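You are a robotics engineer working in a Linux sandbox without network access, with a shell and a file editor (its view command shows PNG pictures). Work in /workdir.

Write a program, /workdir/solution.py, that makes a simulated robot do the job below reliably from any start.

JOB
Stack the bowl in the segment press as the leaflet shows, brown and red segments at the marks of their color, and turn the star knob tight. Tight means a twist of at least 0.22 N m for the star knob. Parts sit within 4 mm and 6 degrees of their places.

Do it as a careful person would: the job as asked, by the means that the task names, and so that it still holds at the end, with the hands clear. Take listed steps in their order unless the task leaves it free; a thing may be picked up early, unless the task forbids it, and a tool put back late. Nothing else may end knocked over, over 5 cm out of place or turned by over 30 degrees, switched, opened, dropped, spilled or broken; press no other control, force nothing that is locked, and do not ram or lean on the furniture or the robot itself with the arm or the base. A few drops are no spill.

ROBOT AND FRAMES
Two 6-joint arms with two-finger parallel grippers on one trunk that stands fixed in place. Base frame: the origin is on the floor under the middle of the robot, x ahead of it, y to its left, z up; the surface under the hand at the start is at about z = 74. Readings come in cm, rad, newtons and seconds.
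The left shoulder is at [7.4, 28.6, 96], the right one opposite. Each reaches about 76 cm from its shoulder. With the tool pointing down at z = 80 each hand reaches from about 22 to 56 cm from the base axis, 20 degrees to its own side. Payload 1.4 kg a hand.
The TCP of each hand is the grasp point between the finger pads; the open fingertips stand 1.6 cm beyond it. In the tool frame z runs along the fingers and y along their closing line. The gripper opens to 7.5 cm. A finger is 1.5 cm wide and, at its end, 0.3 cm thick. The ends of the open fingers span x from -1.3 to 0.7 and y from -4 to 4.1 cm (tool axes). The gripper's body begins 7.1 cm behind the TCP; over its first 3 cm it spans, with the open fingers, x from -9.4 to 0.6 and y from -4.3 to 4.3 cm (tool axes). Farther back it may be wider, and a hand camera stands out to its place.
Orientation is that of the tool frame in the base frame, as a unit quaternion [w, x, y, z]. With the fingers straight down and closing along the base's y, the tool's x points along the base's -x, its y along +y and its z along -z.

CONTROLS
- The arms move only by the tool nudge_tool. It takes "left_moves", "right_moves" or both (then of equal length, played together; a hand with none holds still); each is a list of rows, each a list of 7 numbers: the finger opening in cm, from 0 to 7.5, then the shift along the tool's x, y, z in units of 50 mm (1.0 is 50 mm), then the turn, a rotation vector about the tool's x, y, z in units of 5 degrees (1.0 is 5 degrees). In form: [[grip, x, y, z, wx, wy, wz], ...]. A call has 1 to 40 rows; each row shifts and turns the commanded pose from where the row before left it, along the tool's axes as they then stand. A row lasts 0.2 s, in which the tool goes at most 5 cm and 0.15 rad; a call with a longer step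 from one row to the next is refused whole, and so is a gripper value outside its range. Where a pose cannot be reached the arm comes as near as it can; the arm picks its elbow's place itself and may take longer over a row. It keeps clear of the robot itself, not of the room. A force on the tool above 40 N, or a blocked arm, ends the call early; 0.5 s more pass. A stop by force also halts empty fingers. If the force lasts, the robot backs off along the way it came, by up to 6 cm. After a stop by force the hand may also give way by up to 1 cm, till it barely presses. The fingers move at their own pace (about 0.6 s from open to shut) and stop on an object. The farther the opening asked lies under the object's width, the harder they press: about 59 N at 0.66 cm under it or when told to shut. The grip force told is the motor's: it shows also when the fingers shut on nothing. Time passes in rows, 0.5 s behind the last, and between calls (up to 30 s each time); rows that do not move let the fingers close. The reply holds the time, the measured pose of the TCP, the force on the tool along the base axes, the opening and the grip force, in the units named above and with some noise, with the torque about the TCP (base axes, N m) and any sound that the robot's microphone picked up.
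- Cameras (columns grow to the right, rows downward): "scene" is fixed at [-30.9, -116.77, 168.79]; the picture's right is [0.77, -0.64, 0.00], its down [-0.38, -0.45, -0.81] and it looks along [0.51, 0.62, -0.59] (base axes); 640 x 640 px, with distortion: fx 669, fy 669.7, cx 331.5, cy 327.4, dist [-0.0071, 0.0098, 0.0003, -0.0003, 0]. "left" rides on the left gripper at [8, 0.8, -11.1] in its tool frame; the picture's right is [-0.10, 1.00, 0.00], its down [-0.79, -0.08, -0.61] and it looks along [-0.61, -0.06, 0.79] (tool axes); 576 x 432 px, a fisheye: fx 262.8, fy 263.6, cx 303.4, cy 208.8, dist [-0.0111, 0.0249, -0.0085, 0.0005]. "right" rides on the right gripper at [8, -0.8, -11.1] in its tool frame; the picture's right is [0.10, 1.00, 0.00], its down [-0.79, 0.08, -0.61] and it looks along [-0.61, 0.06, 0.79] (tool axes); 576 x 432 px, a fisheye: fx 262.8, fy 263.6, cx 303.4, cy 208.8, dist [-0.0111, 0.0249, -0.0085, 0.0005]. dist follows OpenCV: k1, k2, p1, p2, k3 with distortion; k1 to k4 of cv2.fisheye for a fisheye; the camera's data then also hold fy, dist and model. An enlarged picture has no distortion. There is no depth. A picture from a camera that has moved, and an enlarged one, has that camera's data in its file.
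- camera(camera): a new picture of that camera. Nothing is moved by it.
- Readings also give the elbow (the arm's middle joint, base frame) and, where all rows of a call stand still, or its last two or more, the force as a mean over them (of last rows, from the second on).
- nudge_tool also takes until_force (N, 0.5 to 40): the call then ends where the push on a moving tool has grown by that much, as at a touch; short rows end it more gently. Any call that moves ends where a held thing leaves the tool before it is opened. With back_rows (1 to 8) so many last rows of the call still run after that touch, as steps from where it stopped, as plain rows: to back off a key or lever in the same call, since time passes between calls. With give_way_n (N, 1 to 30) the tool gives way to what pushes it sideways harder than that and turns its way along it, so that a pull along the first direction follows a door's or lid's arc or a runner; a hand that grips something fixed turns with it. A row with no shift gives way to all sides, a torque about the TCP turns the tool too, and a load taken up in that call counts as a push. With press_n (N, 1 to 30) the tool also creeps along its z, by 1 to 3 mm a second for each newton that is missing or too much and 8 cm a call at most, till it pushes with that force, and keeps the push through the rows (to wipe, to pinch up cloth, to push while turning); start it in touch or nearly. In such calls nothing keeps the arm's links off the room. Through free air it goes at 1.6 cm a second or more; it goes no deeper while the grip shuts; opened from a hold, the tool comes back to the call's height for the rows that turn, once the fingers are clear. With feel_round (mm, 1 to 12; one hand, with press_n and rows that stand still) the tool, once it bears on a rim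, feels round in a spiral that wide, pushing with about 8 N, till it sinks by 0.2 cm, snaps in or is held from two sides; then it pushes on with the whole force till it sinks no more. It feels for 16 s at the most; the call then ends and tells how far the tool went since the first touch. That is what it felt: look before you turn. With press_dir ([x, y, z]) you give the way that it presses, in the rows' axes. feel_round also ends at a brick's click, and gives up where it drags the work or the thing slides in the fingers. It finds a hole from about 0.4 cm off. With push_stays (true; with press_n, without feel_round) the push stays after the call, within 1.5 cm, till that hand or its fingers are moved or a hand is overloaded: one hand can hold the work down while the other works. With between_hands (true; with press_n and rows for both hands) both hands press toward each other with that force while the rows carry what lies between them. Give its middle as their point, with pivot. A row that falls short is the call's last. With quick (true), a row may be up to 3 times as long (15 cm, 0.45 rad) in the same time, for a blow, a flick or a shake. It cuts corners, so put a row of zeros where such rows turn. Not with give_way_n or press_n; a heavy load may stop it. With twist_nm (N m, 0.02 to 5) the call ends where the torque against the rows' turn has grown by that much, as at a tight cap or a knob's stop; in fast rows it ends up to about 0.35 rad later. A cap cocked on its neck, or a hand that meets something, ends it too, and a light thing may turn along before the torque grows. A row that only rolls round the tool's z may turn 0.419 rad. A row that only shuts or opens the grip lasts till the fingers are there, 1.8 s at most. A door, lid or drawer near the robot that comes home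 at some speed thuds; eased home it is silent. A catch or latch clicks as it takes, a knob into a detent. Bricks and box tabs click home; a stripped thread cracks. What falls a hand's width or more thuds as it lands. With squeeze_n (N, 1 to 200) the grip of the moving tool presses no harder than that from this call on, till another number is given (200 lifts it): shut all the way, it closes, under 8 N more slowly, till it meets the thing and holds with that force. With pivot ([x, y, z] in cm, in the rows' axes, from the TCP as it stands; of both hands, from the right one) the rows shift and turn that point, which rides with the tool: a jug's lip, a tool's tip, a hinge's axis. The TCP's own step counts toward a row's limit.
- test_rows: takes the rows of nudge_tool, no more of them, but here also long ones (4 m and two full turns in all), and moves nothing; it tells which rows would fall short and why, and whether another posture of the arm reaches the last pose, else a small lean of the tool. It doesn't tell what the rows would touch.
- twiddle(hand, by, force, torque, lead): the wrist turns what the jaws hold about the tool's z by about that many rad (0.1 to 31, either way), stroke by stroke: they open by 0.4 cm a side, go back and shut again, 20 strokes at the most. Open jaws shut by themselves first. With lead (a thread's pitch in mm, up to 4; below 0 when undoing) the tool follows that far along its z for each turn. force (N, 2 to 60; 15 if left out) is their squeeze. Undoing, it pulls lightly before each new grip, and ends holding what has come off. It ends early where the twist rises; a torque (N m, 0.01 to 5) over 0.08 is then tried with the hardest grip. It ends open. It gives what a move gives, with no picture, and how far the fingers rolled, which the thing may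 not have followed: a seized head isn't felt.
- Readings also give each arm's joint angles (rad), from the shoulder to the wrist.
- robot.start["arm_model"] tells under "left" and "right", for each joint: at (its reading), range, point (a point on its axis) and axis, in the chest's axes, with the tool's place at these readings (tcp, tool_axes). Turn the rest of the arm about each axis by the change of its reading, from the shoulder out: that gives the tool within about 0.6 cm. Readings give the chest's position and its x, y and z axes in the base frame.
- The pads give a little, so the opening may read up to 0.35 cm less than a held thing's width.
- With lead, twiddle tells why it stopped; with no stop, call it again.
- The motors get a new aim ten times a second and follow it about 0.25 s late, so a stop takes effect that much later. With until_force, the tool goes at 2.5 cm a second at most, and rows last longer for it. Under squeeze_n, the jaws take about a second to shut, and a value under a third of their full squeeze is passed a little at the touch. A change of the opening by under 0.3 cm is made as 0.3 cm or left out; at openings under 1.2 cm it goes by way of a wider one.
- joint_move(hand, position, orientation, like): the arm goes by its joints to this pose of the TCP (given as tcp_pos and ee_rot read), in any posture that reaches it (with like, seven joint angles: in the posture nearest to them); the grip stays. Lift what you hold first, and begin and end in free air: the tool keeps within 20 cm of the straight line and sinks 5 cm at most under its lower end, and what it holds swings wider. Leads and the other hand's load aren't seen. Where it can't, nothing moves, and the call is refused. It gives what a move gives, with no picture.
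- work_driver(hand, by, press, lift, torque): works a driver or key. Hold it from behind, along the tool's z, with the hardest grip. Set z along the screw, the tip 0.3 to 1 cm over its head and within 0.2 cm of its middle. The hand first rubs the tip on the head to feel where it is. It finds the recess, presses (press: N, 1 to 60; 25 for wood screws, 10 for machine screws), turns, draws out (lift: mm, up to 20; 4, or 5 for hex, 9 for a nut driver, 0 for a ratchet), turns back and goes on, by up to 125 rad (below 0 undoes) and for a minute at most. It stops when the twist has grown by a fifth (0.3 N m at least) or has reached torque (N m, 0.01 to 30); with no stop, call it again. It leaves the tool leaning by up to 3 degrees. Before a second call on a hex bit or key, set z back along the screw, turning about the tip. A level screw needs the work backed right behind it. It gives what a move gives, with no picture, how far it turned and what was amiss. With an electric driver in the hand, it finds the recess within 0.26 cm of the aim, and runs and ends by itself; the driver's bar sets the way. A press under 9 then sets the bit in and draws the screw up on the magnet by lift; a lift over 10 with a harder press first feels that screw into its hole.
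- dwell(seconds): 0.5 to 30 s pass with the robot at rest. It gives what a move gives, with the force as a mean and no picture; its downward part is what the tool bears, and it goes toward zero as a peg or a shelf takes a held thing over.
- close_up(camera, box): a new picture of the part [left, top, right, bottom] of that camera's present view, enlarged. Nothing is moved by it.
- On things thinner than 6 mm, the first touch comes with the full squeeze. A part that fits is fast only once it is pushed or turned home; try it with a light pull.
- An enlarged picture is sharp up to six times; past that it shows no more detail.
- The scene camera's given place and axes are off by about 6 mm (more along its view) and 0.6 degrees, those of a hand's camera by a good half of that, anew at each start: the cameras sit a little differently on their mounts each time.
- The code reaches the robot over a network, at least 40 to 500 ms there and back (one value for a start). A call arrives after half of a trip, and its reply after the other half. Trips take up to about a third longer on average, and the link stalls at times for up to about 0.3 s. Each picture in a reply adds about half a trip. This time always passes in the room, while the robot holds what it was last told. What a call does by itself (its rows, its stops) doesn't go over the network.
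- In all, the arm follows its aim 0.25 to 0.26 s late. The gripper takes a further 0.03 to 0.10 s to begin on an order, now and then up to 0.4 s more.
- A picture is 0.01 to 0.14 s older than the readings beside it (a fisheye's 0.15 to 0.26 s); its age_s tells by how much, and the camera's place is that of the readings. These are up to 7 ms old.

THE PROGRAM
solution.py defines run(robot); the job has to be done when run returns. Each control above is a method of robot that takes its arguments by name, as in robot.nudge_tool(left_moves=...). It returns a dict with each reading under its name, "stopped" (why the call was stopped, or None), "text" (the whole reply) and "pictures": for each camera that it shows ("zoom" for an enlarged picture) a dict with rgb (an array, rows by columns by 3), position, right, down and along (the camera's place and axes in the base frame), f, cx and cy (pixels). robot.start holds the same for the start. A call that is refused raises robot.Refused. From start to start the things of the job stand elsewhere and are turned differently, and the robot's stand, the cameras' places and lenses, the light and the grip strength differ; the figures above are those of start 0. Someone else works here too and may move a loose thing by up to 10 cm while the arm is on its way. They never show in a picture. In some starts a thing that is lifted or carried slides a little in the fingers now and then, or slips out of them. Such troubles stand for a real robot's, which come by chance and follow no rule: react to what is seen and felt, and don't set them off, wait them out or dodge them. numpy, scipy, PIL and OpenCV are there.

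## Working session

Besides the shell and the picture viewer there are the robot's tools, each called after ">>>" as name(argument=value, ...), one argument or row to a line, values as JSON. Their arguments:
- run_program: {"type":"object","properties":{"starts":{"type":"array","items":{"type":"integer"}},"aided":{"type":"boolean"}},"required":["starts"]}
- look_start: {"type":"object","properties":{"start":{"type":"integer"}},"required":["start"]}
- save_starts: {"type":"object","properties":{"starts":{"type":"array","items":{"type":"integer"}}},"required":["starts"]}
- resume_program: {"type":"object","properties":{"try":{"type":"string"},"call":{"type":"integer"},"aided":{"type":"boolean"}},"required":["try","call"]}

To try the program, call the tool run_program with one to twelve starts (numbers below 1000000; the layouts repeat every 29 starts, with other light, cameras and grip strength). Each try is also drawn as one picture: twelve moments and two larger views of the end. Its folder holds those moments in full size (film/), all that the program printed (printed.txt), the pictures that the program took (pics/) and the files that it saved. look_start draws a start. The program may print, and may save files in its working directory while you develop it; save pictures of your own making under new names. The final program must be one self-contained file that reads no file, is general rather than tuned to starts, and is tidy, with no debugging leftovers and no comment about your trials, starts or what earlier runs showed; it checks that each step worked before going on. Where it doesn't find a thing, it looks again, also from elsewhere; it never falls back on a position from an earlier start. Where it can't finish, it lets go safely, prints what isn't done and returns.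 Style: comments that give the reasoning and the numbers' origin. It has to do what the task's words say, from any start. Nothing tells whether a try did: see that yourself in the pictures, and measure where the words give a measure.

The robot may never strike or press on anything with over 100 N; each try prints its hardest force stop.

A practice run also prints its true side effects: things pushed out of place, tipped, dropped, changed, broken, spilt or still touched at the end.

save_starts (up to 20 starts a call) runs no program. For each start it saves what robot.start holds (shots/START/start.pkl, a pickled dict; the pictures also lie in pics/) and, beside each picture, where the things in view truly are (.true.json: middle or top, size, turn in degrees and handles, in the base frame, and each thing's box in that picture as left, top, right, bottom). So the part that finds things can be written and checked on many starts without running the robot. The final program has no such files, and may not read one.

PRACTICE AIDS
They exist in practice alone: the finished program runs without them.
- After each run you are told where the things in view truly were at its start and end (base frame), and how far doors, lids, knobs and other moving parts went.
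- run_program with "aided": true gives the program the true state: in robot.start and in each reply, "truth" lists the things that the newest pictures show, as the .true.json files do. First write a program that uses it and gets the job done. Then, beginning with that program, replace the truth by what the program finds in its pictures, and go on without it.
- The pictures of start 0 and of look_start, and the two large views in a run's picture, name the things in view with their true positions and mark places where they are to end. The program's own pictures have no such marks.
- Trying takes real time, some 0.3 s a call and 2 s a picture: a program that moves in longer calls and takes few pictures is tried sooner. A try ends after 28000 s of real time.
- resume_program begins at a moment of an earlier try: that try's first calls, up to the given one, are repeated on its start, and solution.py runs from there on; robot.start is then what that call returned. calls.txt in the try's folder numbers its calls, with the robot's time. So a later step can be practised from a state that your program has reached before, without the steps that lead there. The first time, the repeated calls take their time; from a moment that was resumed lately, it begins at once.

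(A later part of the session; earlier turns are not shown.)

```bash
cd /workdir/dev; wc -l src/*; cat src/50_arm.py
```

```text
    85 src/10_geometry.py
   118 src/20_shapes.py
   242 src/30_view.py
    87 src/35_press.py
   126 src/37_parts.py
   305 src/38_find.py
   104 src/40_chain.py
    39 src/45_hand.py
   289 src/50_arm.py
   153 src/55_room.py
   210 src/60_plan.py
   290 src/70_sight.py
   434 src/80_job.py
  2482 total
# ---------------------------------------------------------------------------------------------
# One arm: where it truly is, how it is moved, and its camera.
# ---------------------------------------------------------------------------------------------
class Arm:
    """Joint angles come in three sorts: aim is commanded, read is told, joints is what they truly are.

    errors, which the Gauge finds, holds six joint offsets, a shift of the whole arm, and for each joint the
    share of its lag (aim less read) by which its link lags further, unseen by the motor.
    """

    def __init__(self, robot, side):
        self.robot, self.side = robot, side
        self.chain = Chain(robot.start, side)
        self.errors, self.learnt = np.zeros(15), np.zeros((2, 6))
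        self.note(robot.start)
        self.aim, self.grip, self.anchored, self.interrupted = self.read.copy(), 7.5, False, None
        self.other, self.load = None, None  # the other arm, and the plan by which this one holds a part
        self.lens = robot.start["pictures"][side]
        self.mount = inverse(self.read_pose) @ camera_pose(self.lens)
        self.foot = self.chain.points[0]
        self.grey = np.full(3, 140.0)  # the board's colour as this camera sees it, once that is measured

    def note(self, reply):
        w, x, y, z = reply[self.side + "_ee_rot"]
        self.read_pose = pose(Rotation.from_quat([x, y, z, w]).as_matrix(), reply[self.side + "_tcp_pos"])
        # The TCP's pose is told more finely than the joint angles are, except with the arm stretched out.
        coarse, fine = np.array(reply[self.side + "_joint angles"])[JOINTS], self.chain.backward(self.read_pose)
        self.read = fine if np.abs(np.nan_to_num(fine) - coarse).max() < 0.004 else coarse
        self.opening, self.squeeze = reply[self.side + "_opening"], reply[self.side + "_gripper_force"]
        self.force = np.array(reply.get(self.side + "_mean force", reply[self.side + "_force"]))
        self.torque = np.array(reply[self.side + "_torque"])
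        self.reply = reply

    def joints_at(self, read, aim):
        return read + self.errors[:6] - self.errors[9:] * (aim - read)

    @property
    def joints(self):
        return self.joints_at(self.read, self.aim)

    def tool_at(self, q):
        return shift(self.errors[6:9]) @ self.chain.forward(q)

    def joints_for(self, tools):
        return self.chain.backward(shift(-self.errors[6:9]) @ tools)

    def leeway(self, q):
        return self.chain.leeway(q - self.errors[:6])

    def nearest(self, tool, q, leeway=0.08):
        """Joint angles near q that bring the TCP to a pose's place, leaning the tool where it has to."""
        offsets = self.errors[:6]
        low, high = self.chain.low + offsets + leeway, self.chain.high + offsets - leeway
        return self.chain.nearest(shift(-self.errors[6:9]) @ tool, q, low, high)

    @property
    def tool(self):
        return self.tool_at(self.joints)

    def camera_at(self, read, aim):
        return self.tool_at(self.joints_at(read, aim)) @ self.mount

    @property
    def camera(self):
        return self.tool @ self.mount

    def anchor(self):
        """Make the commanded pose known: joint_move sets it outright, while rows only add to it."""
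        T = self.chain.forward(self.aim)
        x, y, z, w = Rotation.from_matrix(T[:3, :3]).as_quat().tolist()
        with contextlib.suppress(self.robot.Refused):  # then it is tried again before the next move
            self.note(self.robot.joint_move(hand=self.side, position=T[:3, 3].tolist(), orientation=[w, x, y, z],
                                            like=np.insert(self.aim, 2, 0).tolist()))
            self.anchored = True

    def rows(self, aims, pace):
        """Rows through a chain of aims, at pace times the longest step allowed, easing in and out."""
        aims = np.array([self.aim] + list(aims))
        lengths = [0.0]
        for a, b in zip(aims, aims[1:]):
            steps = np.array([self.chain.jacobian(a + t * (b - a)) @ (b - a) for t in (0, 0.33, 0.67, 1)])
            lengths.append(lengths[-1] + max(np.linalg.norm(steps[:, :3], axis=1).max() / 5,
                                             np.linalg.norm(steps[:, 3:], axis=1).max() / 0.15, 1e-6))
        whole = lengths[-1] / (0.93 * pace)
        weights = np.r_[0.5, np.ones(int(np.ceil(whole - 1.2))), 0.5, 0.2] if whole > 2 else np.ones(int(whole) + 1)
        rows, T = [], self.chain.forward(self.aim)
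        for s in np.cumsum(weights) / weights.sum() * lengths[-1]:
            aim = np.array([np.interp(s, lengths, column) for column in aims.T])
            step = inverse(T) @ self.chain.forward(aim)
            rows.append((aim, np.r_[step[:3, 3] / 5, turn_vector(step[:3, :3]) / (5 * DEG)].tolist()))
            T = self.chain.forward(aim)
        return rows

    def play(self, rows, **options):
        """Send rows in calls of 40 at the most. Returns why the arm was stopped, if it was."""
        if not self.anchored:
            self.anchor()
        for first in range(0, len(rows), 40):
            batch = rows[first:first + 40]
            moves = [[float(self.grip)] + row for _, row in batch]
            self.note(self.robot.nudge_tool(**{self.side + "_moves": moves}, **options))
            self.aim = batch[-1][0]
            astray = np.abs(self.aim - self.read).max() > 0.17  # friction and a load leave half of that at most
            short = astray or any("short" in key for key in self.reply)
            self.interrupted = self.reply["stopped"] or ("fell short" if short else None)
            if self.interrupted:  # a stop resets the commanded poses of both arms
                self.aim, self.anchored, self.other.anchored = self.read.copy(), False, False
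                self.anchor()
                return self.interrupted
        return None

    def lag(self, q, way):
        """The lag that friction leaves after moving that way; the shoulder's grows with the arm's reach."""
        points = self.chain.joint_points(q)
        friction = np.array([7.5, max(0.8 * norm((points[5] - points[1])[:2]) - 4, 6), 18, 19, 16, 14])
        return (friction * way + [0, -4, -2.5, 0, 0, 0]) / 1000 + np.where(way > 0, *self.learnt)

    def aim_for(self, q, ways):
        return q - self.errors[:6] + (1 + self.errors[9:]) * self.lag(q, ways)

    def follow(self, path, pace=0.7, still=2, free=True, **options):
        """Go through a list of true joint angles, leading each joint by its lag.

        After a move through free air, what the lags turned out to be is kept for the next small one.
        """
        aims, last, ways = [], self.joints, np.zeros(6)
        aim = np.clip(self.aim, self.aim_for(last, -np.ones(6)), self.aim_for(last, np.ones(6)))
        for q in path:
            moving = np.abs(q - last) > 0.0008
            ways = np.where(moving, np.sign(q - last), ways)
            aim = np.where(moving, self.aim_for(q, ways), aim)
            aims.append(np.clip(aim, self.chain.low + 0.003, self.chain.high - 0.003))
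            last = np.where(moving, q, last)
        far = np.abs(last - self.joints).max() > 0.25
        stopped = self.play(self.rows(aims, pace) + [(aims[-1], [0.0] * 6)] * still, **options)
        if free and not stopped:
            surprise = self.aim - self.read - self.lag(last, ways)
            self.learnt += 0.7 * surprise * [ways > 0, ways < 0]
            self.learnt = np.clip(self.learnt * (0.4 if far else 1), -0.012, 0.012)
        return stopped

    def trace(self, tools, pace, **options):
        """Move the tool through a list of poses, leaning it where one cannot be reached."""
        path = [self.joints]
        for T in tools:
            q = self.joints_for(T)
            path.append(q if self.leeway(q) > 0.01 else self.nearest(T, path[-1], 0.04))
        return self.follow(path[1:], pace, **options)

    def glide(self, goal, pace=0.35, **options):
        """Move the tool along a straight line."""
        step = gap(self.tool, goal)
        shares = np.linspace(0, 1, int(norm(step[:3]) / 2.5) + 2)[1:]
        return self.trace([nudged(self.tool, share * step) for share in shares], pace, **options)

    def correct(self, goal, weights=(1, 1, 0.4, 4, 4, 4), point=None, pace=0.3, free=True):
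        """One small move toward a pose, judged at a point that rides with the tool. Each joint that moves
        misses by some mrad, the more so if it turns back, so few are moved. Returns whether any was."""
        q, lever = self.joints, np.eye(6)
        if point is not None:
            lever[:3, 3:] = np.cross(point - self.tool[:3, 3], np.eye(3))
        lever *= np.array(weights)[:, None]
        miss, J = lever @ gap(self.tool, goal), lever @ self.chain.jacobian(q)
        options = []
        for chosen in np.ndindex((2,) * 6):
            step = np.linalg.lstsq(J * chosen, miss, rcond=1e-6)[0]
            turning = np.sign(step) != np.sign(self.aim - self.read)
            scatter = np.linalg.norm(J, axis=0) * chosen * np.where(turning, 0.0025, 0.0012)
            if not any(chosen) or self.leeway(q + step) > 0.01:
                options.append((norm(miss - J @ step) ** 2 + norm(scatter) ** 2, chosen, step))
        _, chosen, step = min(options, key=lambda option: option[0])
        if any(chosen):
            self.follow([q + step], pace, free=free)
        return any(chosen)

    def settle(self, goal, within, tries=3):
        for _ in range(tries):
            miss = gap(self.tool, goal)
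            if norm(miss * [1, 1, 1, 4, 4, 4]) < within or not self.correct(goal, (1, 1, 1, 4, 4, 4)):
                break

    def set_grip(self, opening, **options):
        self.grip = opening
        return self.play([(self.aim, [0.0] * 6)], **options)

    def window(self, low, high):
        """An enlarged picture between two corners, given as slopes off the camera's axis."""
        f, centre, size = self.lens["f"], np.array([self.lens["cx"], self.lens["cy"]]), self.lens["rgb"].shape[1::-1]
        # The enlargement spans the box's corners after undistorting, so the box is found by iteration.
        # The lens is close enough to an ideal fisheye for that.
        box = np.arctan([low, high])
        for _ in range(12):
            corners = np.array([[x, y] for x in box[:, 0] for y in box[:, 1]])
            angles = np.maximum(np.linalg.norm(corners, axis=1, keepdims=True), 1e-6)
            slopes = corners * np.tan(np.minimum(angles, 1.4)) / angles
            box = box + 0.7 * (np.arctan([low, high]) - np.arctan([slopes.min(0), slopes.max(0)]))
            box = np.clip(box, -centre / f, (size - centre) / f)
        reply = self.robot.close_up(camera=self.side, box=(centre + f * box).ravel().tolist())
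        picture = reply["pictures"]["zoom"]
        view = View(picture["rgb"], picture["f"], [picture["cx"], picture["cy"]], self.camera, self.grey)
        view.blind = cv2.dilate(view.silhouette(hand(self.opening, self.side), self.tool, 9), np.ones((7, 7)))
        view.arm, view.readings = self, (self.read, self.aim)
        return view

    def look_round(self):
        """A wide picture of what lies under and round the fingers."""
        return self.window([-0.68, -1.0], [0.68, 0.36])

    def look(self, points, least=0.2):
        """An enlarged picture of some points."""
        local = carry(inverse(self.camera), points)
        slopes = np.clip(local[:, :2] / np.maximum(local[:, 2:], 1), [-1.5, -1.05], [1.5, 0.4])
        middle, half = (slopes.min(0) + slopes.max(0)) / 2, max(np.ptp(slopes, axis=0).max(), least) / 2
        return self.window(middle - half, middle + half)

    def look_at(self, point, radius):
        return self.look([point + polar(radius, angle) for angle in POCKETS])

    def find_mount(self):
        """Find how the camera sits on the hand from the outline of the fingers, which must be empty."""
        view = self.window([-0.55, -0.55], [0.55, 0.55])
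        view.pose, view.blind = self.mount, np.zeros_like(view.blind)
        shape, spread = finger_outline(self.opening), [0.5, 0.3, 0.5, 0.005, 0.005, 0.005]
        fit = max((fit_edges(view, shape, T, spread, 20, prior=np.eye(4))
                   for T in slide_onto_edges(view, shape, np.eye(4), 0.7)), key=lambda fit: fit.match)
        if fit.match > 0.7:
            self.mount = inverse(fit.pose) @ self.mount
        return fit.match > 0.7


class Gauge:
    """A Kalman filter over the errors of both arms and the press's x, y and yaw, fed with views of the press."""

    def __init__(self, arms):
        # Offsets that add up to the stated 2 to 6 degrees; the first joint has by far the most play.
        mean = [0, 0, -0.015, -0.015, 0, 0, -0.6, 0, 0.3, 0.33, 0.04, 0.03, 0.08, 0.08, 0.1]
        spread = [0.015, 0.01, 0.015, 0.04, 0.035, 0.045, 1.2, 0.4, 0.3, 0.1, 0.03, 0.03, 0.06, 0.06, 0.06]
        self.arms, self.state = arms, np.r_[mean, mean, 0, 0, 0]
        self.covariance = np.diag(np.square(np.r_[spread, spread, 1, 1, 1]))
        for number, arm in enumerate(arms):
            arm.errors = self.state[15 * number:15 * number + 15]

    @property
    def press(self):
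        return pose(turn(Z * self.state[32]), [self.state[30], self.state[31], BOARD])

    def forget_press(self, T):
        self.state[30:] = T[0, 3], T[1, 3], yaw_of(T)
        self.covariance[30:], self.covariance[:, 30:] = 0, 0
        self.covariance[30:, 30:] = np.diag([25, 25, 0.1])

    def slopes(self, arm, point):
        """How a pose that the arm's camera sees at a point moves with the state, and how far it strays besides."""
        lever, H, first = np.eye(6), np.zeros((6, 33)), 15 * self.arms.index(arm)
        lever[:3, 3:] = np.cross(point - arm.tool[:3, 3], np.eye(3))
        J = lever @ arm.chain.jacobian(arm.joints)
        H[:, first:first + 15] = np.c_[J, np.eye(6)[:, :3], -J * (arm.aim - arm.read)]
        # What this model of an arm leaves unexplained is about 0.8 mm and 0.2 degrees at the tool.
        return H, lever @ np.diag([0.08 ** 2] * 3 + [0.0035 ** 2] * 3) @ lever.T

    def take(self, H, noise, miss, gate):
        """One step of the filter, unless the measurement is too unlikely. Returns whether it was taken."""
        weight = np.linalg.inv(H @ self.covariance @ H.T + noise)
        likely = miss @ weight @ miss < gate
        if likely:
            gain = self.covariance @ H.T @ weight
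            self.state += gain @ miss
            self.covariance -= gain @ H @ self.covariance
        return likely

    def update(self, arm, view, fit):
        """Take in a fit of the press to a view that the arm has just taken; both move to the new camera pose."""
        seen = inverse(view.pose) @ fit.pose
        T = arm.camera @ seen
        H, noise = self.slopes(arm, T[:3, 3])
        H[[0, 1, 5], [30, 31, 32]] = -1
        noise += np.linalg.inv(fit.information + 1e-3 * np.eye(6))
        if not self.take(H, noise, gap(T, self.press), 60):  # it may have been moved
            self.forget_press(T)
            self.take(H, noise, gap(T, self.press), 100)
        view.pose, fit.pose = arm.camera, arm.camera @ seen

    def level(self, arm, view, fit, height):
        """Take in that a part seen from close by has its middle at a known height. Its size tells that to 1.5 mm."""
        seen = inverse(view.pose) @ fit.pose
        T = arm.camera @ seen
        H, noise = self.slopes(arm, T[:3, 3])
        self.take(H[2:3], noise[2:3, 2:3] + 0.15 ** 2, np.array([height - T[2, 3]]), 16)
        view.pose, fit.pose = arm.camera, arm.camera @ seen
```

```bash
cd /workdir/dev; cat hook.py; cat build.py
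```

```text
import pickle, time, traceback, os, io, sys
np.set_printoptions(suppress=True,linewidth=200,precision=1)
LOG=[]; NZ=[0]; JOB=[None]; TRACE=open('trace.txt','w'); T0=time.process_time(); W0=time.time(); W=[W0]; CALLS=[0]; TRUTH=[None]
RESUME=globals().get('RESUME'); CAP=globals().get('CAP',4500)
def now(): return max(a.reply['t'] for a in JOB[0].arms) if JOB[0] else 0
def say(*a): print(f'{now():6.1f} z{NZ[0]-1}',*[np.round(x,2) if isinstance(x,float) else x for x in a],file=TRACE,flush=True)
def save_log(): pickle.dump(LOG,open('log.pkl','wb'))
def state(a): return dict(side=a.side,aim=a.aim.copy(),read=a.read.copy(),errors=a.errors.copy(),opening=a.opening,grip=a.grip,force=a.force,torque=a.reply[a.side+'_torque'],mount=a.mount.copy(),t=a.reply['t'],grey=a.grey.copy(),tool=a.tool,learnt=a.learnt.copy())
def wrapm(cls,name):
    def deco(f):
        old=getattr(cls,name); setattr(cls,name,lambda self,*a,**k:f(old,self,*a,**k))
    return deco
MM=[10,10,10,57,57,57]
class Spy:
    def __init__(self,robot): self.robot=robot; self.start=robot.start; self.Refused=robot.Refused
    def __getattr__(self,name):
        f=getattr(self.robot,name)
        def call(**k):
            if CALLS[1:]==[]: CALLS.append(0); r=f(**k); CALLS[0]+=1; W[0]=time.time(); return r
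            if time.time()-W[0]>CAP: raise Stuck('dev: wall time')
            CALLS[0]+=1; r=f(**k); t=r.get('text','')
            if 'truth' in r: TRUTH[0]=r['truth']
            extra=' '.join(l for l in t.split('\n') if not l.startswith(('left','right','chest','t:')))
            if r.get('stopped') or name in('twiddle','work_driver') or 'feel_round' in k or any(w in t for w in('short','cannot','sound','thud','reach','click')): say('   !!',name,[f'{k}: {r[k]}' for k in r if 'short' in k] or '',extra.replace('; the commanded pose is now the measured one','')[:500])
            return r
        return call
@wrapm(Arm,'play')
def _(old,self,rows,**o):
    before=state(self); out=old(self,rows,**o)
    LOG.append(dict(state(self),what='play',before=before,aims=np.array([r[0] for r in rows]),stopped=out,options=o,mode=MODE[0]))
    return out
MODE=[None]
@wrapm(Arm,'follow')
def _(old,self,path,*a,**k):
    MODE[0]=dict(free=k.get('free',True),goal=path[-1].copy(),start=self.joints,n=len(path)); out=old(self,path,*a,**k); MODE[0]=None; return out
@wrapm(Arm,'window')
def _(old,self,low,high):
    v=old(self,low,high); v.number=NZ[0]; NZ[0]+=1
    LOG.append(dict(state(self),what='view',zoom=v.number,pose=v.pose.copy(),low=low,high=high,truth=TRUTH[0],press=JOB[0] and JOB[0].room.press)); return v
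def notefit(what,view,kind,fit,**k):
    if fit.pose is not None: LOG.append(dict(what='fit',tag=what,zoom=view.number,kind=kind,pose=inverse(view.pose)@fit.pose,match=fit.match,score=fit.score,count=fit.count,**k))
@wrapm(Arm,'find_mount')
def _(old,self):
    m=self.mount.copy(); ok=old(self); say('mount',self.side,ok,gap(m,self.mount)*[10,10,10,1000,1000,1000]); return ok
@wrapm(Gauge,'update')
def _(old,self,arm,view,fit):
    e=gap(fit.pose,self.press); old(self,arm,view,fit); notefit('press',view,'press',fit)
    if fit.match<.55 or (JOB[0].room.ground is not None and norm(e[:3])>.6): say('   press',arm.side,fit.match,fit.count,e*MM)
@wrapm(Lookout,'see_press')
def _(old,self,*a):
    T=old(self,*a)
    if T is None: say('   PRESS NOT SEEN')
    return T
@wrapm(Lookout,'see_held')
def _(old,self,view,plan,doubt):
    g=plan.grip; fit=old(self,view,plan,doubt); notefit('held',view,plan.thing.kind.name,fit); loose=doubt==-1
    A,B=inverse(g),inverse(plan.grip); d=gap(A,B)*MM
    if loose or np.abs(d).max()>.8 or fit.match<.5: say('   held',fit.match,fit.count,d,'open',plan.arm.opening)
    return fit
@wrapm(Lookout,'refit')
def _(old,self,view,thing,careful):
    fit=old(self,view,thing,careful); notefit('rest',view,thing.kind.name,fit); d=gap(thing.pose,thing.kind.like(fit.pose,thing.pose))*MM
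    if careful or fit.score<.6 or np.abs(d).max()>15: say('   refit','TARGET' if careful else '',thing.kind.name,thing.pose[:3,3],fit.score,d)
    return fit
@wrapm(Lookout,'hunt')
def _(old,self,thing,*a):
    say('HUNT',thing.kind.name,None if thing.pose is None else thing.pose[:3,3],*a); old(self,thing,*a); say('  ->',thing.lost or thing.pose[:3,3])
def tilt_of(T): return round(float(np.degrees(np.arccos(min(1,abs(T[2,2]))))))
@wrapm(Lookout,'prepare')
def _(old,self):
    JOB[0]=self
    if RESUME: return load_state(self)
    old(self); say('press',self.room.press[:3,3],yaw_of(self.room.press)/DEG,'board',self.room.ground.pose[:2,3],self.room.ground.half)
    say('map',' '.join(f"{t.kind.name[0]}{t.kind.name.split()[-1][0]}"+('LOST' if t.lost else f"{t.pose[:2,3].round().astype(int)}t{tilt_of(t.pose)}") for t in self.room.things))
KINDS={k.name:k for k in STOCK}
def dump_state(job):
    room=job.room; seats=[s for step in job.steps for s in step]
    arms=[{k:(v if k!='reply' else {n:x for n,x in v.items() if n!='pictures'}) for k,v in a.__dict__.items() if k not in('robot','chain','errors','lens','load','other')} for a in job.arms]
    things=[dict(t.__dict__,kind=t.kind.name,at=[i for i,s in enumerate(seats) if s.thing is t]) for t in room.things]
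    g=room.ground
    pickle.dump(dict(arms=arms,things=things,press=room.press,gauge=(job.gauge.state,job.gauge.covariance),ground=dict(pose=g.pose,half=g.half,corners=g.corners,field=g.field.corners,solids=g.solids.corners)),open(f'state_{CALLS[0]}.pkl','wb'))
def load_state(job):
    d=pickle.loads(RESUME['state']) if isinstance(RESUME,dict) else RESUME; room=job.room; seats=[s for step in job.steps for s in step]
    for a,s in zip(job.arms,d['arms']): a.__dict__.update(s)
    job.gauge.state[:]=d['gauge'][0]; job.gauge.covariance=d['gauge'][1]; room.press=d['press']
    room.ground=g=Ground.__new__(Ground); g.__dict__.update(d['ground']); g.field=Solids(g.field); g.solids=Solids(g.solids)
    for s in d['things']:
        t=Thing(KINDS[s['kind']],None); t.__dict__.update({k:v for k,v in s.items() if k not in('kind','at')}); room.things.append(t)
        for i in s['at']: seats[i].thing=t
def lean(T): return round(float(np.degrees(np.arccos(min(1,-T[2,2])))))
def tell(p): return f'{p.arm.side} -> '+(f'seat {yaw_of(p.seat.pose)/DEG:.0f}' if p.seat else f'{p.target[:2,3]} t{tilt_of(p.target)}')+f' effort {p.effort} lean {lean(p.tool)}'
@wrapm(Job,'choose')
def _(old,self,seats):
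    if max(t.failures for t in self.room.things)>4.5: raise Stuck('dev: too many failures')
    save_log(); dump_state(self); c=CALLS[0]; p=old(self,seats); t=p.thing
    say(f'PLAN [call {c}] {t.kind.name} {t.pose[:3,3]} t{tilt_of(t.pose)} lean {lean(t.pose@p.grip)} pinch {p.pinches.index(p.pinch)} {tell(p)} cost {p.cost:.0f} cpu {time.process_time()-T0:.0f} wall {time.time()-W0:.0f}'); return p
@wrapm(Job,'replan')
def _(old,self,plan,aside):
    say('REPLAN',aside); ok=old(self,plan,aside); say('  ->',ok and tell(plan)); return ok
@wrapm(Job,'set_aside')
def _(old,self,plan): say('SET ASIDE'); old(self,plan)
@wrapm(Lookout,'review')
def _(old,self,t): say('REVIEW',t.kind.name); old(self,t)
@wrapm(Gauge,'level')
def _(old,self,arm,view,fit,h):
    z=fit.pose[2,3]; old(self,arm,view,fit,h)
    if abs(z-h)>.2: say('   level',arm.side,(z-h)*10,(fit.pose[2,3]-h)*10)
@wrapm(Job,'pick')
def _(old,self,plan):
    ok=old(self,plan)
    if not ok: say('PICK FAILED',plan.arm.opening)
    return ok
@wrapm(Job,'inspect')
def _(old,self,*a):
    try: return old(self,*a)
    except Slipped: say('SLIPPED',a[0].arm.opening,a[0].arm.tool[:3,3]); raise
@wrapm(Room,'route')
def _(old,self,arm,goal,*a):
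    w=old(self,arm,goal,*a)
    if not w[1]: say('   NO ROUTE' if w[0] is None else '   narrow',arm.side,arm.tool[:3,3],arm.tool_at(goal)[:3,3])
    return w
_run=run
def run(robot):
    spy=Spy(robot)
    if RESUME: spy.start=pickle.loads(RESUME['start']); CALLS[0]=RESUME['call']
    pickle.dump({k:v for k,v in spy.start.items()},open('start.pkl','wb'))
    try: _run(spy)
    except Exception: say(traceback.format_exc()); print(traceback.format_exc()[-400:])
    save_log(); say('END cpu',time.process_time()-T0,'wall',time.time()-W0)
"""python3 dev/build.py [extra dev files]: concatenates src/ (+ dev files) into solution.py"""
import glob,sys
parts=[open(p).read() for p in sorted(glob.glob('/workdir/dev/src/*.py'))]+[open('/workdir/dev/'+p).read() for p in sys.argv[1:]]
text='\n\n\n'.join(p.strip('\n') for p in parts)+'\n'
compile(text,'solution.py','exec'); open('/workdir/solution.py','w').write(text); print(text.count('\n'),'lines')
```

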